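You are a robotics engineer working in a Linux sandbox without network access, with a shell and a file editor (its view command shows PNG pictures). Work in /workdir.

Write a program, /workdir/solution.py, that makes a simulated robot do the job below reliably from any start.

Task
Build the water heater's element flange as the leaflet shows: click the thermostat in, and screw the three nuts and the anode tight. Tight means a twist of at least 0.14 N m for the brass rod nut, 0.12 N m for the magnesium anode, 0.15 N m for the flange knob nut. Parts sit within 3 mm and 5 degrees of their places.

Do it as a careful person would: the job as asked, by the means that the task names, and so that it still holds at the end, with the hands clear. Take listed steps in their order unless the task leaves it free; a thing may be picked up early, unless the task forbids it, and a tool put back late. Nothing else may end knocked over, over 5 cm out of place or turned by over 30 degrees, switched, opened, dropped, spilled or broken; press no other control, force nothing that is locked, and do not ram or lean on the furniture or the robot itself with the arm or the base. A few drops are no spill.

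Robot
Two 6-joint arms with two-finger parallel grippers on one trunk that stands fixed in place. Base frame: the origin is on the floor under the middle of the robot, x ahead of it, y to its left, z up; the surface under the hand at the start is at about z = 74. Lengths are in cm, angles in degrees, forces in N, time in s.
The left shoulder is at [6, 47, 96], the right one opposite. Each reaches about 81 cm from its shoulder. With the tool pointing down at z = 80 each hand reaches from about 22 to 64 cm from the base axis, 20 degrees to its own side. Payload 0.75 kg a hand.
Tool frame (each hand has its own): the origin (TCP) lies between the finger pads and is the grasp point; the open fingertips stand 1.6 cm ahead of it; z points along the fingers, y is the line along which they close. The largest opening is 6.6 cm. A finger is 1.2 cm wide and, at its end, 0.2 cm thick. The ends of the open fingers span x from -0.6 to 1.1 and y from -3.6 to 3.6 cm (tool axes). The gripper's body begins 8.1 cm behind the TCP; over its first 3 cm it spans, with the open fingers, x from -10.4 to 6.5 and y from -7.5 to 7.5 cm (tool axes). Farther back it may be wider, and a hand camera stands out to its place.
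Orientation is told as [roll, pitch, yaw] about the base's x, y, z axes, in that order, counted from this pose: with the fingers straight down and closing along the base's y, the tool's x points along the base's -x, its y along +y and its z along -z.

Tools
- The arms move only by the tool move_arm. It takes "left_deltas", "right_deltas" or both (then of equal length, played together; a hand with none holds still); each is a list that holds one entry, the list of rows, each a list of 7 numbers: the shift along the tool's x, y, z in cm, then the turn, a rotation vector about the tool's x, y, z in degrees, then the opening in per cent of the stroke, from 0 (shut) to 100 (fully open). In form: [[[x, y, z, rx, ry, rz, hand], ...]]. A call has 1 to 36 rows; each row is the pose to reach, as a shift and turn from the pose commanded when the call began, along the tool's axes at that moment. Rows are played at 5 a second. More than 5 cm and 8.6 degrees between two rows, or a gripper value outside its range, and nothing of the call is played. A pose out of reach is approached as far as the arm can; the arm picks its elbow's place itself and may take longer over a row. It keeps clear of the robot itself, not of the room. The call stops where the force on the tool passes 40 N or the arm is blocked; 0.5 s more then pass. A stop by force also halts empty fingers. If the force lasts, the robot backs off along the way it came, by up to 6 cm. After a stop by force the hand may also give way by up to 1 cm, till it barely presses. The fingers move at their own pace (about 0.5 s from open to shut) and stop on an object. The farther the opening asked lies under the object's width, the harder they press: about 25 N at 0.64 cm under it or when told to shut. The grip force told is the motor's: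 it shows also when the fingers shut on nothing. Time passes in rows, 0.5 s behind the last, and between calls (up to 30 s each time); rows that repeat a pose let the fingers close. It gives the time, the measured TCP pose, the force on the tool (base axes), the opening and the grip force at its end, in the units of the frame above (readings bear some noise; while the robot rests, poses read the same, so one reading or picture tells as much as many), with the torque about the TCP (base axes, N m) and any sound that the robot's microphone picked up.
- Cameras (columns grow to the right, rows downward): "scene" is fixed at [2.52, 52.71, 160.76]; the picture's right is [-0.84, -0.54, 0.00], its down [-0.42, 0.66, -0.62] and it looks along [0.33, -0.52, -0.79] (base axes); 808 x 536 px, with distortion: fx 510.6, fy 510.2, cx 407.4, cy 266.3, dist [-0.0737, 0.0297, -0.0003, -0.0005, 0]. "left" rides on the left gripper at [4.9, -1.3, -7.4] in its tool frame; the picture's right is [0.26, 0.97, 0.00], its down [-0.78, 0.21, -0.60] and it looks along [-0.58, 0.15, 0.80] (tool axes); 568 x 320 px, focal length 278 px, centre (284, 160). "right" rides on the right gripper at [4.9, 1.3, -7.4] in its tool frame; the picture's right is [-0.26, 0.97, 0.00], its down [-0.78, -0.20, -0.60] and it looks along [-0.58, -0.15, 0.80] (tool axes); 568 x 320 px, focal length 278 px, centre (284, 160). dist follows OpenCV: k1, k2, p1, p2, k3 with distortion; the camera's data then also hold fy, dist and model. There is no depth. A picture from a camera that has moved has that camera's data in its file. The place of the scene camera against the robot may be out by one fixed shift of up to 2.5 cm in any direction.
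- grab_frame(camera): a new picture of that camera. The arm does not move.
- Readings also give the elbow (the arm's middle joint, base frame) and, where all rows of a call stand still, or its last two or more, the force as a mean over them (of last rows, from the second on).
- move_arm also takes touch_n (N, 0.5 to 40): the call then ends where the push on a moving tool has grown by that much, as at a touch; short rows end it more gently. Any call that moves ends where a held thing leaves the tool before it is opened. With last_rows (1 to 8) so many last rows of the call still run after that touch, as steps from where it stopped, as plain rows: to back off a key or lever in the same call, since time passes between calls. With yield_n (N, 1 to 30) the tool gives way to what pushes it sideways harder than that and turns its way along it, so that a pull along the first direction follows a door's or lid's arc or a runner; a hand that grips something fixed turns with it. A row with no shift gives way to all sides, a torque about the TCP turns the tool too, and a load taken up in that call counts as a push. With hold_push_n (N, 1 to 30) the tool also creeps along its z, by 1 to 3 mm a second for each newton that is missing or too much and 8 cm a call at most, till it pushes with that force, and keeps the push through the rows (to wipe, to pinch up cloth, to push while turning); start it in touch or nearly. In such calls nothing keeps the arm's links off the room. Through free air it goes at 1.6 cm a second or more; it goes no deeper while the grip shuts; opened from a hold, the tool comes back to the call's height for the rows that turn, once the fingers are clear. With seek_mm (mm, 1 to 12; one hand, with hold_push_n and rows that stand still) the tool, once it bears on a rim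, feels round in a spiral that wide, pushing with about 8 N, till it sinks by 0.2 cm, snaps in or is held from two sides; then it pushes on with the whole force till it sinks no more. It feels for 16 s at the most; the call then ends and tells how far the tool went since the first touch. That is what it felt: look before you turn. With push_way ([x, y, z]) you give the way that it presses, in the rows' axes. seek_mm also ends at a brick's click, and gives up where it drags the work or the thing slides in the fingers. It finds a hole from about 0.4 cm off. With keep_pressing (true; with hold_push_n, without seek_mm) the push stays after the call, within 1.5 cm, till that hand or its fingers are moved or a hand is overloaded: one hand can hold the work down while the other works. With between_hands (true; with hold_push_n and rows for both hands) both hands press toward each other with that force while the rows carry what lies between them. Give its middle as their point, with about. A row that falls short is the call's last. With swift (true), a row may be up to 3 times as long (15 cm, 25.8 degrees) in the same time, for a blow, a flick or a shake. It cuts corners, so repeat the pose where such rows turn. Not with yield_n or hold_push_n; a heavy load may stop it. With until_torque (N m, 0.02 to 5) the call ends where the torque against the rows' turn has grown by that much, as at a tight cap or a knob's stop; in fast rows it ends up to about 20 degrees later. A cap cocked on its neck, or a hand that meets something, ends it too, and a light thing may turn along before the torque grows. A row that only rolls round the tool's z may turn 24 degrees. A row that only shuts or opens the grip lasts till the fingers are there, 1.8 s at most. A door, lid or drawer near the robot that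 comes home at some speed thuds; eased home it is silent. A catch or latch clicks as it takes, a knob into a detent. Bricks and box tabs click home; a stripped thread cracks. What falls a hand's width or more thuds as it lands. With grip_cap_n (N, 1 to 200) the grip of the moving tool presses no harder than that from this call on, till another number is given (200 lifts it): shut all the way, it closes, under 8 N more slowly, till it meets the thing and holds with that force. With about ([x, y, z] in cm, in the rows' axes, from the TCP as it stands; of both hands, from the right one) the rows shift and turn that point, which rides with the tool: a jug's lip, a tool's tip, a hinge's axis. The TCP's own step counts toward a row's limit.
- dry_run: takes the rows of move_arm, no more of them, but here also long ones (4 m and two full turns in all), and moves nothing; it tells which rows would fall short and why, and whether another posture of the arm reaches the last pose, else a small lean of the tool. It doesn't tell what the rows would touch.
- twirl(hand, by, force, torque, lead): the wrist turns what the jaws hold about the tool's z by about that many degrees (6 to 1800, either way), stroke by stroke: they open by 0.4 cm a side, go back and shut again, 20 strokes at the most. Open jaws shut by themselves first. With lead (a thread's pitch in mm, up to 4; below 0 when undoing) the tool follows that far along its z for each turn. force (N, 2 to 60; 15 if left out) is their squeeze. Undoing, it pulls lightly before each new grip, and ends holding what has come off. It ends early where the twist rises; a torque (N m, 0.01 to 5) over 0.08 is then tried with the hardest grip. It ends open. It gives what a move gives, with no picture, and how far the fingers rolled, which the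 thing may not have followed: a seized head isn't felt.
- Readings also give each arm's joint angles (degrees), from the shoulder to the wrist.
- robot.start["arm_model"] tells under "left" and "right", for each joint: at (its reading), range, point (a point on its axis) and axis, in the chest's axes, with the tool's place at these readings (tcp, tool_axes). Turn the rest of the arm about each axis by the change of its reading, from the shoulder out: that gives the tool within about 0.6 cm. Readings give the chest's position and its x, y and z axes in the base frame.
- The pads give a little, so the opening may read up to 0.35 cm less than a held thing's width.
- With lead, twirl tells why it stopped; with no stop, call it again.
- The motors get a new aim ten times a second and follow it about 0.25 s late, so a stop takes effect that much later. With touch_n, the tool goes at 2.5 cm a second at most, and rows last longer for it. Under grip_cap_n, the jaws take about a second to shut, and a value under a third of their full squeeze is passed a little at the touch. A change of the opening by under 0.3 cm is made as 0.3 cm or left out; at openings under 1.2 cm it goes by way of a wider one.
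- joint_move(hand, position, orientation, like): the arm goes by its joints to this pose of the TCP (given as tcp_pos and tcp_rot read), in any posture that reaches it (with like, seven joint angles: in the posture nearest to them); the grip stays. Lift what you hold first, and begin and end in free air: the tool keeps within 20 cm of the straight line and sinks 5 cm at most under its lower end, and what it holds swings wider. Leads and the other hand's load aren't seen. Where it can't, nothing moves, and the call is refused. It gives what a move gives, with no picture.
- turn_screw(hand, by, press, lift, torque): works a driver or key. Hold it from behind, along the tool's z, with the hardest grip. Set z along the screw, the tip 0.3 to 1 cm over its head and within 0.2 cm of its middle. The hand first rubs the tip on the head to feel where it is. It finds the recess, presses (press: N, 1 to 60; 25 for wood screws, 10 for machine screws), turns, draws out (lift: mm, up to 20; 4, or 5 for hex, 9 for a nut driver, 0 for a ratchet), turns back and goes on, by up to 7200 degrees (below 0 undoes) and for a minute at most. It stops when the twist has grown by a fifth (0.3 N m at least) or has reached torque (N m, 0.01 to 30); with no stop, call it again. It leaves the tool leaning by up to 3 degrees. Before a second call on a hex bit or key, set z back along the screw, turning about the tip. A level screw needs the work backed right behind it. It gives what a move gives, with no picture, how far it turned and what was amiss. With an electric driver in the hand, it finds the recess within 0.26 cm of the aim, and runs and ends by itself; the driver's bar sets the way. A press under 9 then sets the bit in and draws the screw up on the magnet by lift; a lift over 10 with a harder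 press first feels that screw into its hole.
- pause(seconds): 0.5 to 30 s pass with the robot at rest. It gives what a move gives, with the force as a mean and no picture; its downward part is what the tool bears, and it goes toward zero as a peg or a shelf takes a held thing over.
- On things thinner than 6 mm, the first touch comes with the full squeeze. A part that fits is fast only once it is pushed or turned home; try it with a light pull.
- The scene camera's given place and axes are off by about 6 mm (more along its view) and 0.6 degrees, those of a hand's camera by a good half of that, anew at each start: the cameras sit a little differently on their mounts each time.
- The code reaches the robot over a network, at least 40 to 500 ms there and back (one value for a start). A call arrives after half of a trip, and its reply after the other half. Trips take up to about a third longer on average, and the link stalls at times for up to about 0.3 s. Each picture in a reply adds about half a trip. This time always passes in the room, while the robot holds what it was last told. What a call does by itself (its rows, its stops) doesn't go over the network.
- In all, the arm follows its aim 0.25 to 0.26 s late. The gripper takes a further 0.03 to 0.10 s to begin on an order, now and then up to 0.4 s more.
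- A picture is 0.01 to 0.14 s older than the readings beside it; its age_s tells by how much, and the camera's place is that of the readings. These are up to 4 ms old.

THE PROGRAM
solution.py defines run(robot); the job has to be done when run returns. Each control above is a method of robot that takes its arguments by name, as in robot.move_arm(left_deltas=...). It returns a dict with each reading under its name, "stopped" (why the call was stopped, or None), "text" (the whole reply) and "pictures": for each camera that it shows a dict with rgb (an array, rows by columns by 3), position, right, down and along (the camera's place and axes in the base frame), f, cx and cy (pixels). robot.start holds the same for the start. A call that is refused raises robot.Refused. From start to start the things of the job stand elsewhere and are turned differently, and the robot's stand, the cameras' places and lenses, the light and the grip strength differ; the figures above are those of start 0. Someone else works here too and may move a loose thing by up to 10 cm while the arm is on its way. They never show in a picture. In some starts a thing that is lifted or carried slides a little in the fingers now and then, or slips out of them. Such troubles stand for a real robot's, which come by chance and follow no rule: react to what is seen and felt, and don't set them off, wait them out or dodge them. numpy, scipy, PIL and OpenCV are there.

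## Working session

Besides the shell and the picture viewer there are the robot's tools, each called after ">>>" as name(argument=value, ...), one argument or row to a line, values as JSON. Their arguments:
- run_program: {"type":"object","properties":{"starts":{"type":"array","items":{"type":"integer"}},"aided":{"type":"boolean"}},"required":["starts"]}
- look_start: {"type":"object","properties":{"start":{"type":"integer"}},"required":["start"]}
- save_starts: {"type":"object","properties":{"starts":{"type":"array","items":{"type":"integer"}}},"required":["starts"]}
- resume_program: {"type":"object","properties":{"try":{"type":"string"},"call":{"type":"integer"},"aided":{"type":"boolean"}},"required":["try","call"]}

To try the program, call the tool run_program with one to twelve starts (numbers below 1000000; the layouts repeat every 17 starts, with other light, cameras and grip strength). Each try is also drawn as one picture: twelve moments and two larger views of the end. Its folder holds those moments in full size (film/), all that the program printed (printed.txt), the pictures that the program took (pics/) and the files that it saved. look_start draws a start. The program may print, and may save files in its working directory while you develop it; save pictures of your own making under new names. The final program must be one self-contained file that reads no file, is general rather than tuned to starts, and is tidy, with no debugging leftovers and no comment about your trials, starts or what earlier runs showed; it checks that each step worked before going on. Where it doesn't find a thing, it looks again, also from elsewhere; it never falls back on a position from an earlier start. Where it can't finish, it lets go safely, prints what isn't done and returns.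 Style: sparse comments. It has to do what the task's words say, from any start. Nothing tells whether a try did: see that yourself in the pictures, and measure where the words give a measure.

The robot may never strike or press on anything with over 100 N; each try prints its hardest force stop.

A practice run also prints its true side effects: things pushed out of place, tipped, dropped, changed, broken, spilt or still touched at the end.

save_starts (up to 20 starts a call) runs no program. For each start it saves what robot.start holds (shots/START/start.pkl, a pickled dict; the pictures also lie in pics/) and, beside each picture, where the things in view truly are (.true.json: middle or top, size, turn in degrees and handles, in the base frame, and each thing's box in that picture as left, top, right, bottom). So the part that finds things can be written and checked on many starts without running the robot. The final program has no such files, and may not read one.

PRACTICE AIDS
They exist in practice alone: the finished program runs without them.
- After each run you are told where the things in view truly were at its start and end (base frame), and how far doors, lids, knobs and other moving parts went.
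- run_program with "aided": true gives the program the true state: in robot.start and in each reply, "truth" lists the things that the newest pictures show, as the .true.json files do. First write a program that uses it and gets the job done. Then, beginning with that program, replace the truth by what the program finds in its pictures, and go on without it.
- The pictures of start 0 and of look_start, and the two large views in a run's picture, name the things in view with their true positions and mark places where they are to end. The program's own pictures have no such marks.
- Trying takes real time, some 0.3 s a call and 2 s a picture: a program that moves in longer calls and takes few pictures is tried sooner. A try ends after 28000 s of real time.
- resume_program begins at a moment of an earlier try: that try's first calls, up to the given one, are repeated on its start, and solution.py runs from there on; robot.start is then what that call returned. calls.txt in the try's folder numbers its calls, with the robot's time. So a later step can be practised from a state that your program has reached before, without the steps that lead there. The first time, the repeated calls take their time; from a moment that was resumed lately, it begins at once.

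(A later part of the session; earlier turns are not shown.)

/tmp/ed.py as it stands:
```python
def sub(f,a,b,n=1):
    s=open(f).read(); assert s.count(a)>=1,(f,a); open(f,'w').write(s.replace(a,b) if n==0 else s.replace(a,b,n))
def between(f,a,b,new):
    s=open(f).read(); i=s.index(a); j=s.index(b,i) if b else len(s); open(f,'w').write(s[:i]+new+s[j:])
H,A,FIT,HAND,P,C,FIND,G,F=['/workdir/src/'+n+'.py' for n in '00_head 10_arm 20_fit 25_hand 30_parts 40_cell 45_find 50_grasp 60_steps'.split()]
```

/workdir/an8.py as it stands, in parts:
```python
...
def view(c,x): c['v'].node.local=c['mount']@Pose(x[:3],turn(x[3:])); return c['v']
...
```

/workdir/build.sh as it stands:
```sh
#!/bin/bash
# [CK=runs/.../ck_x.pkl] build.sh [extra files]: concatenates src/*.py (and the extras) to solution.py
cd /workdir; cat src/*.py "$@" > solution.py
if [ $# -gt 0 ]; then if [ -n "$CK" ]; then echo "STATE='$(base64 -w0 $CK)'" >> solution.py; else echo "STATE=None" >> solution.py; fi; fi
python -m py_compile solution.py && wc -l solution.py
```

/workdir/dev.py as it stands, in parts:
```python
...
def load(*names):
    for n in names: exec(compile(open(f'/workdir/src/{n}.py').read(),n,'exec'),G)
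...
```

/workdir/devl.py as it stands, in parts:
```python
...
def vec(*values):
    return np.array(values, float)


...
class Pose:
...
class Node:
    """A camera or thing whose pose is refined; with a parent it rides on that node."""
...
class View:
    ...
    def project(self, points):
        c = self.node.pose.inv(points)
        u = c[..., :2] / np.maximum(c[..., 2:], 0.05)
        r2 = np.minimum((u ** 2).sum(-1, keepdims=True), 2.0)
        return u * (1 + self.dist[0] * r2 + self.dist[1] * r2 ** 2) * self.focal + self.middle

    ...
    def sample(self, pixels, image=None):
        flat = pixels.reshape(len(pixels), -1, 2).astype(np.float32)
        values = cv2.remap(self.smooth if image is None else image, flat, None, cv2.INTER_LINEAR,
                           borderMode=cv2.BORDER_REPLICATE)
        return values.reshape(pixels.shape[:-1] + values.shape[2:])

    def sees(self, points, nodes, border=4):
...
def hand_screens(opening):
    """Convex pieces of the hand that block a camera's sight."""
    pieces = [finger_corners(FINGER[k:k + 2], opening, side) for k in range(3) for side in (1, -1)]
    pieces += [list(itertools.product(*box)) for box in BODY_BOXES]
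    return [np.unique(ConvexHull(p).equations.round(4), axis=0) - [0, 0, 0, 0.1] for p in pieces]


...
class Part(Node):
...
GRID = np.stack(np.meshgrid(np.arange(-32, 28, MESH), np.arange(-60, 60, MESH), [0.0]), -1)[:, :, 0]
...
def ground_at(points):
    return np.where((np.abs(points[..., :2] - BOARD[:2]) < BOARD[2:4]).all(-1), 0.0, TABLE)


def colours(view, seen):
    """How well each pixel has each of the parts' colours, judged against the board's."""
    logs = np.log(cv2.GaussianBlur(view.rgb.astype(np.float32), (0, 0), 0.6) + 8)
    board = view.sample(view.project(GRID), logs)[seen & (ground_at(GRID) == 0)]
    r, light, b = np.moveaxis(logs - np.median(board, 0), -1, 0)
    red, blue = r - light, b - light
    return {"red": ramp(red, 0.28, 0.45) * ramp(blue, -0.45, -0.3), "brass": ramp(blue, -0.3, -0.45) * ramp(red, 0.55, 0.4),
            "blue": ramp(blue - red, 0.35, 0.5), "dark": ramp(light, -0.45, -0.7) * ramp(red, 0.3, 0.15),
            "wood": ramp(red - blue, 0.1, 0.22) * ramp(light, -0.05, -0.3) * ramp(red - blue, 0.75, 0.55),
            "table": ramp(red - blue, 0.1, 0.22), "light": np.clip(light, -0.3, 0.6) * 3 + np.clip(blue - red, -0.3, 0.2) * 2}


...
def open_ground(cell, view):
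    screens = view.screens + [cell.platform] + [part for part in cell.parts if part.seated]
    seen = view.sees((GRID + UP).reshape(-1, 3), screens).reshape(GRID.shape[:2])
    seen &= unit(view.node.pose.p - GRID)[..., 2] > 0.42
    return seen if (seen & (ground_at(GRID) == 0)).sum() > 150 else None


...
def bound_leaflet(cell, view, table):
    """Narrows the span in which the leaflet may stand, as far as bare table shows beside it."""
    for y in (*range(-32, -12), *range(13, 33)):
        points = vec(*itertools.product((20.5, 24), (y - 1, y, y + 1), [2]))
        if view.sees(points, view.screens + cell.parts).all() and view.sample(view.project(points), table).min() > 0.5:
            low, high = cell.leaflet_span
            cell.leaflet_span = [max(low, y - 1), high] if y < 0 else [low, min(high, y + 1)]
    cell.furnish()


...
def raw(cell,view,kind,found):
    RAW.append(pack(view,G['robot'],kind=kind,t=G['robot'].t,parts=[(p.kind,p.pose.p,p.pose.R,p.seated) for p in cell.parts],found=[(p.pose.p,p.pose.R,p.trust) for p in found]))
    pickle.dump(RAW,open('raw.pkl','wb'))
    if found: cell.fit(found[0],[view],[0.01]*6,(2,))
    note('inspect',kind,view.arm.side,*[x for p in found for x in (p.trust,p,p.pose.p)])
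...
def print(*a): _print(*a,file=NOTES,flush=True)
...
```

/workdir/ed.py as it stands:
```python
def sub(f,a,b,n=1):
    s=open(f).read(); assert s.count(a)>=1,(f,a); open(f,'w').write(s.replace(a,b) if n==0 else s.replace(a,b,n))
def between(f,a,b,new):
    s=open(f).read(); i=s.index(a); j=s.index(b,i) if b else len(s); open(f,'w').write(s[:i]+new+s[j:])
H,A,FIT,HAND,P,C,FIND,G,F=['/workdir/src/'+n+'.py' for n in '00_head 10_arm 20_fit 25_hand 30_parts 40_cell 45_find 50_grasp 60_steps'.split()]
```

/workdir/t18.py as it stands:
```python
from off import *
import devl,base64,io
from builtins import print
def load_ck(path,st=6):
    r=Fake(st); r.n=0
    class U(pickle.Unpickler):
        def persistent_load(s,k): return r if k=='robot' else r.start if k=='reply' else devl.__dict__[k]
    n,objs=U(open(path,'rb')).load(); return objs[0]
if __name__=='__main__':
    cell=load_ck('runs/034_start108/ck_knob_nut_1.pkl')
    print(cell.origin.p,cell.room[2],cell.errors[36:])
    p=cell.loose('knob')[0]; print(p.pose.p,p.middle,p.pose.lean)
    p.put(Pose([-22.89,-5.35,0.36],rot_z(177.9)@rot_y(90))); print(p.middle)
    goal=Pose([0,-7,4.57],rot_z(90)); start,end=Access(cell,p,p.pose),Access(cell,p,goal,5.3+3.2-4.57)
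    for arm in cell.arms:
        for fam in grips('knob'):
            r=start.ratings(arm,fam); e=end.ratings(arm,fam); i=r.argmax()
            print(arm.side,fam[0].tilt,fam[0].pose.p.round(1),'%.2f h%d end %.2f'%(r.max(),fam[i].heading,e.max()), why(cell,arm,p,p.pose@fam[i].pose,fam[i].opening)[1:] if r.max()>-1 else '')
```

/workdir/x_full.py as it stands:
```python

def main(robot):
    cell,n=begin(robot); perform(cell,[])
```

```bash
cd /workdir && cat src/50_grasp.py; sed -n 1,250p src/60_steps.py
```

```text
# ---------------------------------------------------------------- choosing grips

PAD = vec(0.3, 0, 1.0)  # the spot of the finger that is set on a part
HEADINGS = range(-180, 180, 10)
# For each kind: its width, the heights to hold it at and the tilts of the tool, the best first.
HOLDS = {"thermostat": (2.6, [1.8], (36, 30, 43, 50, 56)), "block": (4.6, [1.35, 2.0], (42, 35, 48, 53, 26, 15, 5)),
         "nut": (2.45, [1.15], (40, 32, 48, 55, 22, 10)), "knob": (2.55, [1.7, 2.2], (42, 34, 50, 57, 24, 10)),
         "flange": (5.3, [12.4], (82, 75, 90, 68, 60, 50, 35, 20, 5)), "gasket": (0.95, [1.35], (42, 48, 53, 35, 25)),
         "anode": (2.1, [17.2], (40, 48, 32, 56, 24))}
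SYMMETRY = {"thermostat": 360, "flange": 360, "block": 45}  # the least turn that leaves a part the same
ROLLERS = {"block": 1.3, "knob": 1.3, "nut": 0.85}  # what may lie on its side, with the middle of its rim


class Grip:
    """A way to hold a part: the tool's pose in the part's frame, and the part's width there."""

    def __init__(self, heading, tilt, spot, width, cost):
        R = tool_turn(heading, tilt)
        self.pose = Pose(spot - R @ PAD, R)
        self.heading, self.tilt, self.width, self.cost = heading, tilt, width, cost
        self.opening = min(FULL_OPENING, width + (1.1 if width < 1.5 else 1.5))

    def holds(self, arm):
        return abs(arm.opening + 0.1 - self.width) < 0.45


@functools.lru_cache
def grips(kind):
    """Families of grips that differ in their heading alone."""
    width, heights, tilts = HOLDS[kind]
    axis, asides = ROD if kind == "flange" else vec(0, 0), (5.12, -5.12) if kind == "gasket" else (0,)
    headings, widths = ((0, 90, 180, -90), (2.6, 2, 2.6, 2)) if kind == "thermostat" else (HEADINGS, [width] * 36)
    holds = [(height, tilt, 0.06 * i + 0.03 * j) for i, height in enumerate(heights) for j, tilt in enumerate(tilts)]
    if kind in ROLLERS:
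        holds += [(ROLLERS[kind], tilt, 0.25) for tilt in (70, 90, 110, 122, 135)]
    skew = 0.12 * np.abs(np.sin(np.radians(headings))) * (kind == "flange")
    families = [[Grip(h, tilt, rot_z(h) @ [0, aside, height] + [*axis, 0], w, cost + extra) for h, w, extra in zip(headings, widths, skew)]
                for height, tilt, cost in holds for aside in asides]
    if kind == "flange":
        flange, hand = Part(kind, Pose()), hand_balls(FULL_OPENING, 1)
        families = [[grip for grip in family if min(flange.gap(moved(hand, tool)).min() for tool in (grip.pose, backed(grip.pose))) > 0.45]
                    for family in families]
    return [family for family in families if family]


def backed(tool):
    return tool.shifted(0.8 * UP - 3.5 * tool.R[:, 2])


def roominess(cell, arm, part, poses, opening):
    """About 1 where the hand has room and reach to spare at all the poses, below 0 where it has none."""
    path = np.array([arm.solve(pose) for pose in poses])
    slack = arm.slack(path)
    if slack < 0 or np.abs(np.diff(path, axis=0)).max(initial=0) > 60:
        return -1.0
    gaps = cell.gaps(arm, path, opening, [part], loaded=False)
    hand = hand_balls(opening, arm.sign)
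    wanted = np.full(gaps.shape[1], 1.5)
    wanted[:len(hand)] = np.clip(0.15 + 0.11 * (np.linalg.norm(hand[:, :3] - [0, 0, 1.7], axis=1) - opening / 2), 0.25, 1.2)
    # Under a load, the friction of a nearly straight arm reads as a force that stops it.
    bent = (path[:, 2].min() - 50) / 30 if part.kind == "flange" else 1.0
    return min((gaps / wanted).min() * 1.3 - 0.3, 0.4 + slack / 30, bent, 1.0) - np.abs(path[0, 3::2]).sum() / 1500


class Access:
    """How well each grip serves to lift a part by rise from a pose, or to lower it there."""

    def __init__(self, cell, part, pose, rise=None):
        self.cell, self.part, self.pose, self.known = cell, part, pose, {}
        self.rise = rise or (6.5 if part.kind == "anode" else 3.0)
        self.lift = vec(np.clip(cell.platform_edge + 2.2 - pose(part.skin)[:, 0].min(), 0, 1.8), 0, self.rise)

    def rate(self, arm, grip):
        tool = self.pose @ grip.pose
        poses = [backed(tool), tool, tool.shifted(self.lift / 2), tool.shifted(self.lift)]
        # The anode's pose tells by its yaw from where to hold it, so that the other hand's camera can see it.
        askew = abs(grip.heading) / 150 * (self.part.kind == "anode")
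        return roominess(self.cell, arm, self.part, poses, grip.opening) - grip.cost - askew

    def ratings(self, arm, family):
        if (arm, family[0]) not in self.known:
            self.known[arm, family[0]] = vec(*[self.rate(arm, grip) for grip in family])
        return self.known[arm, family[0]]


def carrying(arm, grip, start, end):
    """Above 1 where the shoulder lifts the flange with ease, and it stays about upright on its way."""
    a, b = (arm.solve(access.pose.shifted(access.lift) @ grip.pose) for access in (start, end))
    weight, lever = arm.weight(a)
    lean = max((arm.tool_at(q) @ grip.pose.inv).lean for q in np.linspace(a, b, 7))
    return min((SHOULDER_TORQUE - weight[1] - FLANGE_WEIGHT * lever[1]) / 0.8, 1.3 - lean / 20)


class Plan:
    """The best arm and grip to carry a part from one pose to another."""

    def __init__(self, start, end, least=0.0):
        self.score, self.part, self.start, self.arm, self.entry = least, start.part, start, None, 0.0
        for arm, family in itertools.product(start.cell.arms, grips(self.part.kind)):
            if 1 - family[0].cost <= self.score or any(access.ratings(arm, family).max() <= self.score
                                                       for access in sorted((start, end), key=lambda a: -len(a.known))):
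                continue
            takes, puts = start.ratings(arm, family), end.ratings(arm, family)
            if self.part.kind == "flange":
                takes = vec(*[min(take, carrying(arm, grip, start, end)) if min(take, put) > self.score else -1
                              for grip, take, put in zip(family, takes, puts)])
            headings = vec(*[grip.heading for grip in family])
            turns = headings - headings[:, None]
            odd = wrap(turns, SYMMETRY.get(self.part.kind, 10))
            scores = np.where(np.abs(odd) <= 5, np.minimum(takes[:, None], puts), -1)
            i, j = np.unravel_index((scores + 0.01 * (takes[:, None] + puts)).argmax(), scores.shape)
            if scores[i, j] > self.score:
                self.score, self.arm, self.grip = scores[i, j], arm, family[i]
                self.goal = end.pose @ Pose(R=rot_z(turns[i, j] - odd[i, j]))


def free_places(cell, part, goal):
    """Places on the board with room round them, those that lie best between the part and its goal first."""
    others, places, chosen = cell.besides([part]), [], []
    for x, y in itertools.product(np.arange(-18 + part.radius, 13 - part.radius, 2), np.arange(-36, 37, 2)):
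        balls = part.balls(Pose([x, y, 0]))
        room = min(other.gap(balls).min() for other in others)
        if room > 1.5 and not any(Part(part.kind, Pose([x, y, 0])).clashes(other) for other in others):
            detour = np.hypot(x - part.middle[0], y - part.middle[1]) + 1.5 * np.hypot(x - goal.p[0], y - goal.p[1])
            places.append((detour + x - 4 * min(room, 5), x, y))
    for _, x, y in sorted(places):
        if all(np.hypot(x - u, y - v) > 5 for u, v, _ in chosen):
            chosen.append(vec(x, y, 0))
    return chosen[:12]


def stopover(cell, start, end, least):
    """A move to a place on the board from which the part has a better way to its goal, or None."""
    part, best = start.part, None
    turns = [rot_z(yaw) for yaw in range(0, 360, 30)]
    if SYMMETRY.get(part.kind) != 360:
        turns = turns[:1] + [R @ rot_y(90) for R in turns if part.pose.lean > 60]
    for place in free_places(cell, part, end.pose):
        for R in turns:
            middle = Access(cell, part, resting(part, place, R))
            first = Plan(start, middle, least)
            second = first.arm and Plan(middle, end, least)
            if second and second.arm:
                best, least = first, min(first.score, second.score)
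        if least > 0.55:
            break
    return best


# ---------------------------------------------------------------- handling parts

def at_height(pose, z):
    return pose.shifted((z - pose.p[2]) * UP)


def track(cell, part, views):
    """Follows the held part, which may have slid in the fingers; gives the share of its edges found."""
    start, tool, ends = part.pose, part.parent.tool, []
    sway, near = {"flange": 3, "gasket": 3, "anode": 1}.get(part.kind, 0.3), [start]
    if part.kind == "flange":
        near += [start @ Pose().turned(yaw * UP, np.r_[ROD, 0]) for yaw in (-12, -6, 6, 12)]
    if part.kind == "anode":
        near += [start @ Pose(z * UP) for z in (-0.4, -0.2, 0.2, 0.4)]
    slid = [start.turned(tool.R[:, 1] * angle, tool(PAD)).shifted(tool.R @ [x, 0, z])
            for angle in (0, 10, -10) for x, z in ((0, 0), (0.6, 0), (-0.6, 0), (0, 0.6), (0, -0.6))]
    for poses, tilt, handicap in ((near, sway, 0), (slid, 5, 0.08)):
        if not ends or max(end[0] for end in ends) < 0.6:
            for pose in poses:
                part.put(pose, part.parent)
                ends.append((cell.fit(part, views, [0.2, 0.2, 0.25, tilt, tilt, 2.5])[1] - handicap, part.pose))
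    share, pose = max(ends, key=lambda end: end[0])
    part.put(pose, part.parent)
    if part.kind == "block" and read_grooves(cell, part, views):
        plain, part.solids = part.solids, GROOVED
        cell.fit(part, views, [0.2, 0.2, 0.2, 2, 2, 2], (6, 4, 3, 2, 2))
        part.solids = plain
    return share


def recheck(cell, plan, tag="check"):
    share = track(cell, plan.part, [cell.look(arm) for arm in cell.arms])
    note(tag, share, plan.part, plan.goal.step_to(plan.part.pose))
    if share < 0.3 or not plan.grip.holds(plan.arm):
        raise Trouble(f"the {plan.part.kind} does not sit right in the fingers")


def sight(cell, part, arm):
    """A last look at a loose part before the hand goes to it."""
    noted = part.pose
    share = locate(cell, part, [cell.look(arm)], [noted], 0.8)
    note("pre", share, part)
    if share < 0.35:
        part.put(noted)
        raise Trouble(f"the {part.kind} is not where it was")


def pick(cell, plan):
    """Takes a part from where it lies, or out of the other hand."""
    arm, part, grip, giver = plan.arm, plan.part, plan.grip, plan.part.parent
    note("plan", part.kind, round(plan.score, 2), plan.arm.side, plan.grip.heading, plan.grip.tilt, plan.goal.yaw + plan.grip.heading, plan.goal.p)
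    if arm.held:
        raise Trouble(f"the {arm.side} hand is not free")
    cell.mishaps.append(part.middle)
    cell.travel(arm, arm.solve(backed(part.pose @ grip.pose)), grip=grip.opening)
    if giver:
        recheck(cell, giver.plan)
    else:
        sight(cell, part, arm)
        if np.linalg.norm(part.pose.p - plan.start.pose.p) < 1.5:
            plan.start.pose = part.pose
    pose = part.pose @ grip.pose
    arm.glide(pose.shifted(0.9 * UP), pace=1.2)
    arm.come_down(pose)
    arm.squeeze(0)
    note("shut", arm.opening, pose.step_to(arm.tool))
    if not grip.holds(arm):
        arm.squeeze(grip.opening)
        raise Trouble(f"the grip missed the {part.kind}")
    for holder in cell.with_riders(part)[1:]:
        seat(holder, holder.pose)
    part.put(part.pose.shifted(pose.R[:, 1] * (pose.R[:, 1] @ (arm.tool.p - pose.p))), arm)
    arm.held, arm.plan, arm.load = part, plan, FLANGE_WEIGHT * (part.kind == "flange")
    if giver:
        giver.held = None
        withdraw(giver, giver.plan.grip.opening)
    else:
        arm.glide(arm.tool.shifted(plan.start.lift), pace=0.8, free=False)
    if arm.load:
        axis, pivot = arm.tool.R[:, 1], arm.tool(PAD)
        hang = part.pose(FLANGE_BALANCE) - pivot
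        part.put(part.pose.turned(axis * np.degrees(np.arctan2(np.cross(UP, hang) @ axis, -hang[2])), pivot), arm)
    note("held", track(cell, part, [cell.look(arm)]), part)
    cell.mishaps.pop()


def let_go(cell, arm, pose):
    """Notes that the held part has come to rest at a pose, in its holder if that is there."""
    part, arm.held, arm.load = arm.held, None, 0.0
    part.put(pose)
    part.distance = np.inf
    for holder in cell.parts:
        if holder.kind == HOLDERS.get(part.kind) and np.linalg.norm(holder.pose.p - pose.p) < 1.5:
            holder.put(holder.pose, part)
            holder.seated = False


def withdraw(arm, opening):
    arm.relax()
    arm.squeeze(opening)
    arm.glide(backed(arm.tool), pace=0.8, free=False)


def release(cell, plan, pose):
    let_go(cell, plan.arm, pose)
    persist(cell, lambda: withdraw(plan.arm, plan.grip.opening), 2)


def set_down(cell, plan, goal):
    arm, part = plan.arm, plan.part
    if part.kind == "anode":
        plan.goal = goal
        thread_on(cell, plan, CUP_TOP - 1, 0.3, below=-3, distance=32, sway=0.4)
        lower(plan, 0)
    else:
        cell.travel(arm, arm.solve(goal.shifted(plan.start.rise * UP) @ plan.grip.pose))
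        note("carried", track(cell, part, [cell.look(arm)]), part)
        arm.glide(goal.shifted(0.9 * UP) @ part.local.inv, pace=1.2)
        arm.come_down(goal.shifted(-0.15 * UP) @ part.local.inv)
    release(cell, plan, goal)


def reach_behind_anode(cell, kind, goal, entry):
    """Has the left hand hold the anode while a part that it is in the way of is moved into the open."""
    left, right = cell.arms
    meeting = Pose(cell.origin.inv([32, 0, BOARD_HEIGHT + 8]), rot_z(50))

    def pass_on(cell, plan):
        if plan.arm is right:
            cell.travel(right, right.solve(plan.goal @ plan.grip.pose))
            aside = copy.copy(plan)
            aside.arm, aside.grip = left, Grip(plan.grip.heading - 90, 65, 9.5 * UP, plan.grip.width, 0)
            pick(cell, aside)
        cell.travel(left, REST)

    def move_part():
        if not right.held:
            part = inspect(cell, kind, goal)
            move = stopover(cell, Access(cell, part, part.pose), Access(cell, part, goal, entry + 3.2 - goal.p[2]), 0.1)
            if not move:
                raise Trouble(f"no grip for the {kind}")
            pick(cell, move)
        set_down(cell, right.plan, right.plan.goal)

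    def put_back(cell, plan):
        if plan.arm is left:
            cell.travel(left, left.solve(taking.goal @ plan.grip.pose))
            pick(cell, taking)
        set_down(cell, right.plan, right.plan.start.pose)

    install(cell, "anode", meeting, meeting.p[2], pass_on)
    taking = right.plan
    try:
        persist(cell, move_part, 4)
    finally:
        install(cell, "anode", meeting, CUP_TOP, put_back)


def fetch(cell, kind, goal, entry):
    """Takes a part in a grip that serves at its goal, setting it down on the way if none does."""
    for stopovers in range(4):
        part = inspect(cell, kind, goal)
        note("seen", part.trust, part, part.pose.p)
        start, end = Access(cell, part, part.pose), Access(cell, part, goal, entry + 3.2 - goal.p[2])
        plan = Plan(start, end, 0.1)
        if plan.score < 0.4 and stopovers < 2 and kind != "anode":
            move = stopover(cell, start, end, plan.score + 0.15 * bool(plan.arm))
            if move:
                pick(cell, move)
                set_down(cell, move, move.goal)
                continue
            if not plan.arm and any(np.linalg.norm(anode.pose.p - part.middle) < 10 for anode in cell.loose("anode")):
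                reach_behind_anode(cell, kind, goal, entry)
                continue
        if not plan.arm:
            cell.mishaps.append(part.middle)
            break
        plan.entry = entry
        pick(cell, plan)
        return plan
    raise Trouble(f"no grip for the {kind}")


def watch(cell, arm, path, part, pose, below, distance):
    """Takes an arm to the start of a path, and the other hand's camera to see the part from the side."""
    watcher = cell.other(arm)
    cell.make_way(arm, path)
    cell.travel(arm, path[0])
    heading = bearing(arm.tool.R[:, 2]) + watcher.sign * 90
    cell.travel(watcher, cell.find_view(watcher, part, pose, pose.p - below * UP, heading, 25, distance, path), grip=FULL_OPENING)


def bring_over(cell, plan, above, below, distance):
    path = [plan.arm.solve(pose @ plan.grip.pose) for pose in (above.shifted(2.5 * UP), plan.goal, plan.goal.toward(above, 0.5))]
    watch(cell, plan.arm, path, plan.part, above, below, distance)


def line_up(cell, plan, above, tolerance=0.1, sway=1.0):
    """Brings the held part to a pose, as both cameras see it."""
    arm, part = plan.arm, plan.part
    mouth = np.r_[ROD, 0] * bool(arm.load)
    recheck(cell, plan, "over")
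    for attempt in range(4):
        # The flange swings about the line between the pads, which no turn of the hand can mend.
        swing = arm.tool.R[:, 1] * (above.step_to(part.pose)[3:] @ arm.tool.R[:, 1]) * bool(arm.load)
        arm.settle(above.turned(swing, above(mouth)) @ part.local.inv, 0.7 * tolerance, part.local(mouth), sway)
        recheck(cell, plan, "align")
        miss, skew = (part.pose(mouth) - above(mouth))[:2], above.step_to(part.pose)[3:] - swing
        if np.linalg.norm(miss) < tolerance * (1 + attempt / 2) and np.abs(skew).max() < 1.5:
            break


def let_down(plan, z, aside=(0, 0, 0)):
    """Sinks the held part to a height by a pure shift; gives how far above it the part stays."""
    way = (z - plan.part.pose.p[2]) * UP + aside
    plan.arm.slide(*np.linspace(0 * way, way, int(abs(way[2]) / 0.35) + 2)[1:])
    return plan.part.pose.p[2] - z


def thread_on(cell, plan, entry, depth, below=-0.8, distance=15, sway=1.0):
    """Lowers the part onto the rod, stud or hole that it meets at the height entry."""
    arm, part, above = plan.arm, plan.part, at_height(plan.goal, entry + 0.7)
    bring_over(cell, plan, above, below, distance)
    for aside in ((0, 0), (0, 0), (0.13, 0), (-0.07, 0.12), (-0.07, -0.12), (0, 0)):
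        line_up(cell, plan, above.shifted([*aside, 0]), sway=sway)
        let_down(plan, entry - 0.7)
        note("plain", plan.goal.step_to(part.pose), state(arm))
        if part.kind != "block":
            arm.bear_down(3)
        recheck(cell, plan)
        if part.pose.p[2] < entry - depth and np.linalg.norm((part.pose.p - plan.goal.p)[:2]) < 0.5:
            return
        arm.glide(above.shifted(UP) @ part.local.inv, pace=0.6, free=False)
    raise Trouble(f"the {part.kind} does not go on")


def lower(plan, z, yaw=0.0, mend=0.0):
    """Runs the held part along its guide to a height, less a share of what the arm is off by; gives how far above it stays."""
    arm, part = plan.arm, plan.part
    goal, miss = plan.goal.turned(yaw * UP, np.r_[ROD, 0]), arm.tool_at(arm.aim).step_to(arm.tool)
    heights = np.linspace(part.pose.p[2], z, int(abs(part.pose.p[2] - z) / 0.7) + 2)[1:]
    arm.play([arm.solve((at_height(goal, h) @ part.local.inv).nudged(-mend * miss)) for h in heights], pace=1, free=False)
    note("lower", z, yaw, plan.goal.step_to(part.pose), (part.pose(np.r_[ROD, 11]) - np.r_[ROD, 0])[:2], state(arm))
    return part.pose.p[2] - z


def seat(part, pose):
    part.put(pose)
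```

```bash
cd /workdir && sed -n 251,600p src/60_steps.py
```

```text
    part.seated = True


def confirm(cell, plan, goal):
    """Checks that the part has come to rest at its goal; one that has caught on the way is taken again."""
    part, watcher = plan.part, cell.other(plan.arm)
    for aside in (None, 30, -30):
        if aside:
            cell.travel(watcher, cell.find_view(watcher, part, goal, goal.p, watcher.sign * 50 + aside, 10, 28))
        views, ends = [cell.look(arm) for arm in cell.arms], []
        for rise in (0, 0.5, 1, 1.6):
            part.put(goal.shifted(rise * UP))
            hits, share = cell.fit(part, views, [0.15, 0.15, 0.3, 1 + 3 * rise, 1 + 3 * rise, 2])
            ends.append((share * hits / (hits + 4) - 0.08 * bool(rise), part.pose))
        share, pose = max(ends, key=lambda end: end[0])
        part.put(pose)
        note("placed", share, part, goal.step_to(part.pose))
        if share > 0.42 and np.linalg.norm(pose.p - goal.p) < 0.4 and pose.lean < 3.5:
            return
    if share > 0.4:
        pick(cell, plan)
    raise Trouble(f"the {part.kind} is not in its place")


def click_thermostat(cell, plan):
    arm = plan.arm
    thread_on(cell, plan, SOCKET_TOP, 0.15)
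    for force in (10, 15, 20, 25, 30):
        with contextlib.suppress(Trouble):
            arm.bear_down(force)
        note("click", force, plan.goal.step_to(plan.part.pose), state(arm))
        if cell.clicked:
            release(cell, plan, plan.goal)
            return seat(plan.part, plan.goal)
    raise Trouble("the thermostat did not click")


def stack_block(cell, plan):
    thread_on(cell, plan, ROD_TOP, 0.3)
    if lower(plan, plan.goal.p[2] - 0.3) > 0.5:
        plan.arm.bear_down(4)
    release(cell, plan, plan.goal)
    confirm(cell, plan, plan.goal)
    seat(plan.part, plan.goal)


def fit_flange(cell, plan):
    arm, part, axis = plan.arm, plan.part, np.r_[ROD, 0]
    bring_over(cell, plan, at_height(plan.goal, 18.8), 2, 28)
    line_up(cell, plan, at_height(plan.goal, 18.8), 0.15)
    plumb = (axis - part.pose(axis + 13.6 * UP)) * [1, 1, 0]
    let_down(plan, 16.0)
    let_down(plan, 14.4, plumb)
    # It has to pass the top block, the thermostat's stem and the studs in turn.
    for z in (14.2, 11.7, 9.0, 6.2, 4.1):
        recheck(cell, plan, "stage")
        high = let_down(plan, z) if z < STUD_TOP else lower(plan, z, mend=0.8 * (z < 11))
        note("high", high, plan.goal.step_to(part.pose), (part.pose(np.r_[ROD, 11]) - np.r_[ROD, 0])[:2], state(arm))
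        for yaw in (2.5, -2.5, 0, 5, -5, 0):
            if high < 0.75:
                break
            if not yaw:
                lower(plan, part.pose.p[2] + 1.5)
                recheck(cell, plan, "again")
            high = lower(plan, z, yaw)
        if high >= 0.75:
            raise Trouble("the flange does not go down")
    # It slides the last millimetres by itself; pressed home, it would lever the thermostat out by its stem.
    arm.squeeze(plan.grip.opening)
    release(cell, plan, plan.goal)
    confirm(cell, plan, plan.goal)
    seat(part, Pose([*part.pose.p[:2], SHOULDER_TOP], rot_z(part.pose.yaw)))
    part.datum = True


def fit_gasket(cell, plan):
    arm, part = plan.arm, plan.part
    wide, goal = plan.goal.shifted([-0.34, -0.2, 0]), at_height(plan.goal, GASKET_SEAT)
    bring_over(cell, plan, at_height(wide, 20), 5, 28)
    line_up(cell, plan, at_height(wide, 20), 0.25)
    arm.glide(at_height(wide, 7) @ part.local.inv, pace=1.2, free=False)
    line_up(cell, plan, at_height(goal, 5.4), 0.1, 0.2)
    let_down(plan, 4.2)
    recheck(cell, plan)
    release(cell, plan, goal)
    confirm(cell, plan, goal)
    seat(part, goal)


# ---------------------------------------------------------------- turning parts on their threads

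# For each kind: the heights where it meets its thread, is caught by it and is home, the pitch, and the force
# to rub it round with. The anode stands too tall for that.
THREADS = {"nut": (ROD_TOP, 17.17, 16.6, 0.1, 3.2), "knob": (5.3, 4.57, 3.81, 0.125, 3.0), "anode": (5.95, 5.53, 5.03, 0.125, 0)}
TIGHT, STOP_TORQUE = {"nut": 0.14, "knob": 0.15, "anode": 0.12}, 0.2  # N m


class Strokes:
    """The arm and grips with the longest free swing round a part on its thread."""

    def __init__(self, cell, part):
        self.cell, self.part, self.axis, self.bias, best = cell, part, part.pose.p[:2], np.zeros(3), 0
        self.caught, self.home, self.pitch, self.force = THREADS[part.kind][1:]
        most = 8 if self.force else 11
        for arm, family in itertools.product(cell.arms, grips(part.kind)):
            run = []
            for grip in family if family[0].tilt < 60 else []:
                poses = [Pose([*self.axis, z]) @ grip.pose for z in (self.home, self.caught)]
                room = roominess(cell, arm, part, poses, grip.opening)
                run = (run + [room])[-most:] if room > 0.35 else []
                if len(run) > 2 and sum(run) - 8 * grip.cost > best:
                    best, self.arm, self.grip, self.swing = sum(run) - 8 * grip.cost, arm, grip, 10 * (len(run) - 1)
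        if not best:
            raise Trouble(f"no room to turn the {part.kind}")
        self.at = self.swing / 2

    def pose(self, turned):
        return Pose(self.part.pose.p, rot_z(-turned)) @ self.grip.pose

    def path(self, start, end, step=7.5):
        angles = np.linspace(start, end, int(np.ceil(abs(end - start) / step)) + 1)
        return [self.arm.solve(self.pose(a).shifted(self.bias)) for a in angles]

    def swing_to(self, turned):
        self.arm.play(self.path(self.at, turned), pace=3.6, grip=self.grip.opening)
        self.at = turned

    def begin(self):
        arm, part, pose = self.arm, self.part, self.pose(self.at)
        watch(self.cell, arm, [arm.solve(backed(pose))] + self.path(0, self.swing, 20), part, part.pose, part.pose.p[2] / 3, 24)
        arm.squeeze(self.grip.opening)
        self.measure()
        pose = self.pose(self.at)
        arm.glide(pose.shifted(0.6 * UP), pace=1.2)
        arm.glide(pose, pace=0.4)

    def measure(self):
        """Looks where the part stands now; the carrier may have crept."""
        cell, part, ends = self.cell, self.part, []
        cell.loosen(0.1)
        views = [cell.look(cell.other(self.arm)), cell.look(self.arm)]
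        for axis, z in itertools.product((self.axis, part.pose.p[:2]), np.linspace(self.home, self.caught, 4)):
            part.put(Pose([*axis, z]))
            ends.append((cell.fit(part, views, [0.15, 0.15, 0.3, 0.3, 0.3, 0.1])[1], *part.pose.p))
        part.trust, *seen = max(ends)
        part.put(Pose(seen)); cell.fit(part, views, [0.01]*6, (2,))
        note("turns", part.trust, part, part.pose.p, *[v.score[:2] for v in views], self.bias, cell.errors[36:])
        if part.trust < 0.3 or np.linalg.norm(seen[:2] - self.axis) > 0.8 or seen[2] > self.caught + 0.4:
            part.put(Pose([*self.axis, self.caught]))
            part.trust = 0.0
            raise Trouble(f"the {part.kind} does not show on its thread")
        part.put(Pose(seen))

    def turns_left(self):
        """Sets the hand right on the part, and tells from its height how many turns it has to go."""
        if self.at != self.swing / 2:
            self.swing_to(self.swing / 2)
        self.bias += 0.7 * (self.pose(self.at).p - self.arm.tool.p)
        self.measure()
        return (self.part.pose.p[2] - self.home) / self.pitch

    def rub(self, turns):
        """Spins the loose part by drawing each finger along it in turn."""
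        arm = self.arm
        self.part.put(at_height(self.part.pose, max(self.home, self.part.pose.p[2] - turns * self.pitch / 2)))
        pose = self.pose(self.at).shifted(self.bias)
        ahead = unit(pose.R[:, 2] * [1, 1, 0])
        left = np.cross(UP, ahead)
        loop = [(-1, -1), (0, -1), (1, -1), (1, 0), (1, 1), (0, 1), (-1, 1), (-1, 0)]
        path = [arm.strained(arm.solve(pose.shifted((1.2 * a + 0.35) * ahead + 0.25 * b * left)), self.force * b * left)
                for a, b in loop]
        arm.play(path * round(3.5 * turns) + [arm.solve(pose)], pace=1.5, grip=self.grip.width + 0.5, free=False)
        self.cell.loosen(0.2)

    def torque(self):
        """The twist about the part's axis as the motors tell it, the joints' friction included."""
        arm = self.arm
        force, moment = (vec(*arm.reply[arm.side + name]) for name in ("_ft_force", "_moment"))
        return (moment + np.cross(force, arm.tool.R @ PAD / 100))[2]

    def friction(self):
        """What a stroke reads with open fingers."""
        self.swing_to(0)
        self.swing_to(self.swing)
        note("idle", self.torque(), state(self.arm))
        return self.torque()

    def twist(self, angle, **limit):
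        """One stroke with the hardest grip; gives the twist at its end, or None if the limit stopped it."""
        arm = self.arm
        self.swing_to(0)
        arm.squeeze(0)
        if not self.grip.holds(arm):
            raise Trouble(f"the grip missed the {self.part.kind}")
        try:
            arm.play(self.path(0, angle, 5), pace=4, free=False, **limit)
        except Trouble:
            if "torque grew" not in str(arm.reply["stopped"]):
                raise
        stopped, torque, self.at = arm.reply["stopped"], self.torque(), wrap(self.grip.heading - bearing(arm.tool.R[:, 2]))
        note("twist", torque, self.at, self.pose(self.at).step_to(arm.tool)[:3], state(arm), bool(stopped))
        if stopped:
            arm.relax()
        arm.squeeze(self.grip.opening)
        return None if stopped else torque


def screw_home(cell, part):
    strokes = Strokes(cell, part)
    note("strokes", strokes.arm.side, strokes.grip.heading, strokes.swing, strokes.grip.tilt)
    strokes.begin()
    turns, idle = strokes.turns_left(), 0
    while strokes.force and turns > 0.6 and idle < 2:
        strokes.rub(min(turns + 0.3, 3))
        before, turns = turns, strokes.turns_left()
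        idle += before - turns < 0.4
    # On a tight part the stroke stops at its limit, or the fingers slip at a twist well above that of a free stroke.
    free, signs = [strokes.friction()], 0
    for count in range(1, int((max(turns, 0) + 3) * 360 / strokes.swing)):
        torque = strokes.twist(strokes.swing, until_torque=STOP_TORQUE)
        if torque is None:
            signs += 2
        elif torque > np.median(free) + TIGHT[part.kind] and turns < 2:
            signs += 1
        else:
            free.append(torque)
        if signs >= 3:
            break
        if count % 3 == 0:
            turns = strokes.turns_left()
    # A stop jerks the hand back, so the last stroke has no limit.
    strokes.twist(min(strokes.swing, 45))
    if strokes.turns_left() > 2 or not signs:
        raise Trouble(f"the {part.kind} does not get tight")
    strokes.arm.glide(backed(strokes.arm.tool), pace=0.8)


def start_thread(cell, plan):
    entry, caught = THREADS[plan.part.kind][:2]
    options = {"below": -4, "distance": 22, "sway": 0.4} if plan.part.kind == "anode" else {}
    thread_on(cell, plan, entry, entry - caught - 0.26, **options)
    release(cell, plan, plan.goal)
    seat(plan.part, Pose(plan.goal.p))


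# ---------------------------------------------------------------- the job

def recover(cell, keep):
    """Gets both hands clear after a mishap; a part still held is kept, or put back where it came from."""
    for arm in cell.arms:
        plan, part = arm.plan, arm.held
        if part:
            arm.relax()
            if not plan.grip.holds(arm):
                let_go(cell, arm, resting(part, part.middle, rot_z(part.pose.yaw)))
        if arm.held:
            clear = plan.entry + 1.5 if np.linalg.norm((part.pose.p - plan.goal.p)[:2]) < 3 else plan.start.rise
            arm.glide(arm.tool.shifted(max(0.1, clear - part.pose.p[2]) * UP), pace=0.8, free=False)
            if not keep and part.kind not in HOLDERS:
                set_down(cell, plan, plan.start.pose)
        elif cell.gaps(arm, [arm.q]).min() < 1.5:
            withdraw(arm, max(arm.grip, arm.opening + 1))


def persist(cell, action, attempts=6):
    for attempt in range(1, attempts + 1):
        try:
            return action()
        except Trouble as trouble:
            print(f"Attempt {attempt}: {trouble}")
            note("TROUBLE", str(trouble)); snapshot(cell)
            cell.loosen(0.6)
            for _ in range(3):
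                try:
                    recover(cell, keep=attempt % 2)
                    break
                except Trouble as trouble:
                    print(f"While backing off: {trouble}")
    raise Trouble("too many mishaps")


def install(cell, kind, goal, entry, mount):
    """Fetches a part and mounts it at its goal, where it meets the work at the height entry."""
    def attempt():
        plan = next((arm.plan for arm in cell.arms if arm.held and arm.held.kind == kind), None)
        if plan and not plan.entry:
            set_down(cell, plan, plan.goal)
        if not (plan and plan.entry):
            plan = fetch(cell, kind, goal, entry)
        plan.entry = entry
        mount(cell, plan)
        return plan.part

    return persist(cell, attempt)


def screw_on(cell, kind, axis):
    entry, caught = THREADS[kind][:2]
    for _ in range(2):
        part = install(cell, kind, Pose([*axis, caught], rot_z(90)), entry, start_thread)
        try:
            return persist(cell, lambda: screw_home(cell, part), 3)
        except Trouble:
            if part.trust:
                raise
            cell.parts.remove(part)
    raise Trouble(f"the {kind} does not stay on its thread")


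def on_flange(cell, point):
    return next(part for part in cell.parts if part.kind == "flange" and part.seated).pose([*point, 0])[:2]


def leaflet(cell):
    """The steps of the job, each with what it is to bring about."""
    blocks = [Pose([*ROD, PEDESTAL_TOP + level * BLOCK_HEIGHT]) for level in range(5)]
    return [("finding the carrier", lambda: persist(cell, lambda: survey(cell), 2)),
            ("thermostat", lambda: install(cell, "thermostat", Pose([*SOCKET, 1.0]), SOCKET_TOP, click_thermostat)),
            *[(f"block {n}", functools.partial(install, cell, "block", goal, ROD_TOP, stack_block)) for n, goal in enumerate(blocks, 1)],
            ("rod nut", lambda: screw_on(cell, "nut", ROD)),
            ("flange", lambda: install(cell, "flange", Pose([0, 0, SHOULDER_TOP]), 18.1, fit_flange)),
            ("gasket", lambda: install(cell, "gasket", Pose([*on_flange(cell, (0, 0)), 4.45]), 19.1, fit_gasket)),
            *[(f"knob nut {n}", functools.partial(screw_on, cell, "knob", stud)) for n, stud in enumerate(STUDS, 1)],
            ("anode", lambda: screw_on(cell, "anode", on_flange(cell, BOSS)))]


def stand_clear(cell, arm):
    if arm.held:
        set_down(cell, arm.plan, arm.plan.start.pose)
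    cell.travel(arm, REST)


def run(robot):
    cell = Cell(robot)
    steps = leaflet(cell)
    try:
        while steps:
            steps[0][1]()
            steps.pop(0)
    except Trouble as trouble:
        print(f"Giving up: {trouble}")
    for arm in cell.arms:
        with contextlib.suppress(Trouble):
            persist(cell, lambda: stand_clear(cell, arm), 3)
    missing = [name for name, _ in steps]
    if not cell.clicked and "thermostat" not in missing:
        missing.append("thermostat (it has popped out of its catch)")
    print("Not done: " + ", ".join(missing) if missing else "The element flange is built.")
```

```bash
cd /workdir && ./build.sh x_tools.py x_full.py && cp solution.py devl.py && cat > t31.py <<'E'
from t18 import *
import glob
d=glob.glob('runs/034_*113*')[0]
cell=load_ck(d+'/ck_finding_the_carrier.pkl'); ims=[]
for r in pickle.load(open(d+'/raw.pkl','rb')):
    pic=dict(r['pic']); pic['rgb']=cv2.imdecode(pic['rgb'],1); v=View(pic,Node(Pose(*r['cam'])))
    v.screens=[Node(Pose(*r['eye']).inv,parent=v.node,screens=hand_screens(r['opening']))]
    cell.parts=[Part(k,Pose(p,R)) for k,p,R,s in r['parts']]; seen=open_ground(cell,v)
    if seen is None: continue
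    m=colours(v,seen)['table']
    cell.leaflet_span=[-32,32]; bound_leaflet(cell,v,m)
    print(r['kind'],r['side'],cell.leaflet_span)
    if cell.leaflet_span[0]>-20 or cell.leaflet_span[1]<22:
        im=v.rgb[:,:,::-1].copy()
        for y in range(-32,33):
            for x in (20.5,24):
                u=v.project(vec(x,y,2)); cv2.circle(im,(int(u[0]),int(u[1])),1,(0,0,255),-1)
        ims.append(np.hstack([im,np.dstack([m*255]*3).astype(np.uint8)]))
cv2.imwrite('tmp/a.png',np.vstack(ims[:3]))
E
python t31.py
```

```text
2204 solution.py
thermostat left [-32, 32]
block left [-32, 32]
block left [-32, 32]
block left [-32, 32]
block left [-32, 32]
block right [-32, 32]
block right [-14, 17]
block left [-32, 32]
block left [-32, 32]
block left [-32, 32]
nut left [-32, 32]
nut left [-32, 32]
flange right [-23, 32]
flange right [-32, 32]
flange right [-23, 32]
flange right [-32, 32]
gasket right [-32, 32]
knob right [-32, 32]
knob right [-32, 32]
anode right [-22, 32]
```

View /workdir/tmp/a.png

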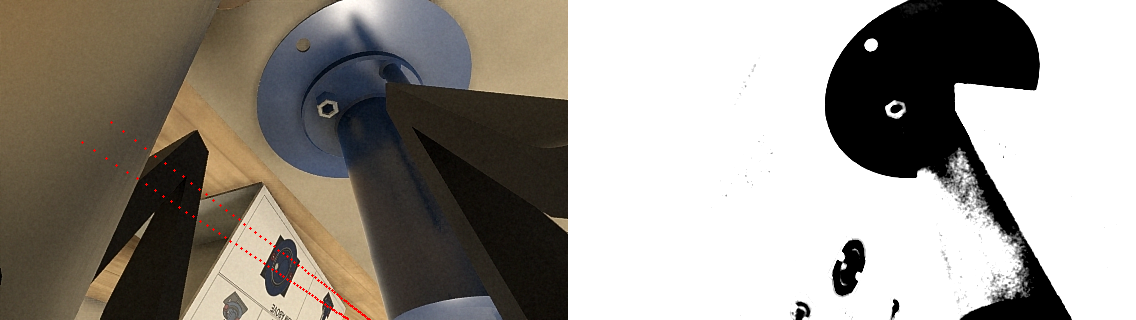

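```bash
cd /workdir && python - <<'E'
from ed import *
sub(FIND,'''def colours(view, seen):
    """How well each pixel has each of the parts' colours, judged against the board's."""
    logs = np.log(cv2.GaussianBlur(view.rgb.astype(np.float32), (0, 0), 0.6) + 8)
    board = view.sample(view.project(GRID), logs)[seen & (ground_at(GRID) == 0)]
    r, light, b = np.moveaxis(logs - np.median(board, 0), -1, 0)
''','''def colours(cell, view, seen):
    """How well each pixel has each of the parts' colours, judged against the board's."""
    logs = np.log(cv2.GaussianBlur(view.rgb.astype(np.float32), (0, 0), 0.6) + 8)
    board = GRID[seen & (ground_at(GRID) == 0)]
    bare = view.sees(board, cell.parts)
    board = view.sample(view.project(board[bare] if bare.sum() > 40 else board), logs)
    r, light, b = np.moveaxis(logs - np.median(board, 0), -1, 0)
''')
sub(FIND,'colours(view, seen)','colours(cell, view, seen)',0)
sub(FIND,'(y - 1, y, y + 1), [2]))','(y - 1, y, y + 1), [0.5]))')
E
sed -i 's/colours(v,seen)/colours(cell,v,seen)/; s/src.replace(.\[2\]))., *.\[%s\]))/src.replace('"'"'[0.5]))'"'"','"'"'[%s]))/' t30.py; grep -n "replace" t30.py
./build.sh x_tools.py x_full.py && cp solution.py devl.py; (python t30.py 0 > tmp/o0.txt 2>&1 & python t30.py 1 > tmp/o1.txt 2>&1; wait); cat tmp/o0.txt tmp/o1.txt
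```

```text
6:    g=dict(devl.__dict__); exec(src.replace('[0.5]))','[%s]))'%z),g); F[z]=g['bound_leaflet']
2206 solution.py
102 {2: [-27, 32], 0.5: [-26, 23]} true -23.5 18.5 [42.0, 19.3, 26.5] x 30.8 -101.0
105 {2: [-20, 32], 0.5: [-20, 28]} true -17.5 24.5 [42.0, 19.3, 26.5] x 29.5 -95.0
108 {2: [-29, 32], 0.5: [-28, 32]} true -25.5 16.5 [42.0, 19.3, 26.5] x 27.4 -92.0
110 {2: [-18, 32], 0.5: [-17, 32]} true -14.0 28.0 [42.0, 19.3, 26.5] x 27.9 -94.0
113 {2: [-22, 32], 0.5: [-21, 24]} true -20.0 22.0 [42.0, 19.3, 26.5] x 30.1 -100.0
116 {2: [-20, 32], 0.5: [-19, 32]} true -16.1 25.9 [42.0, 19.3, 26.5] x 31.0 -94.0
103 {2: [-17, 32], 0.5: [-20, 32]} true -14.7 27.3 [42.0, 19.3, 26.5] x 30.2 -96.0
107 {2: [-32, 32], 0.5: [-31, 32]} true -29.0 13.0 [42.0, 19.3, 26.5] x 30.8 -94.0
109 {2: [-29, 32], 0.5: [-29, 20]} true -25.6 16.4 [42.0, 19.3, 26.5] x 30.7 -86.0
112 {2: [-17, 32], 0.5: [-16, 32]} true -13.4 28.6 [42.0, 19.3, 26.5] x 29.2 -88.0
114 {2: [-26, 32], 0.5: [-25, 29]} true -21.9 20.1 [42.0, 19.3, 26.5] x 31.9 -87.0
118 {2: [-19, 32], 0.5: [-19, 29]} true -16.7 25.3 [42.0, 19.3, 26.5] x 31.5 -95.0
```

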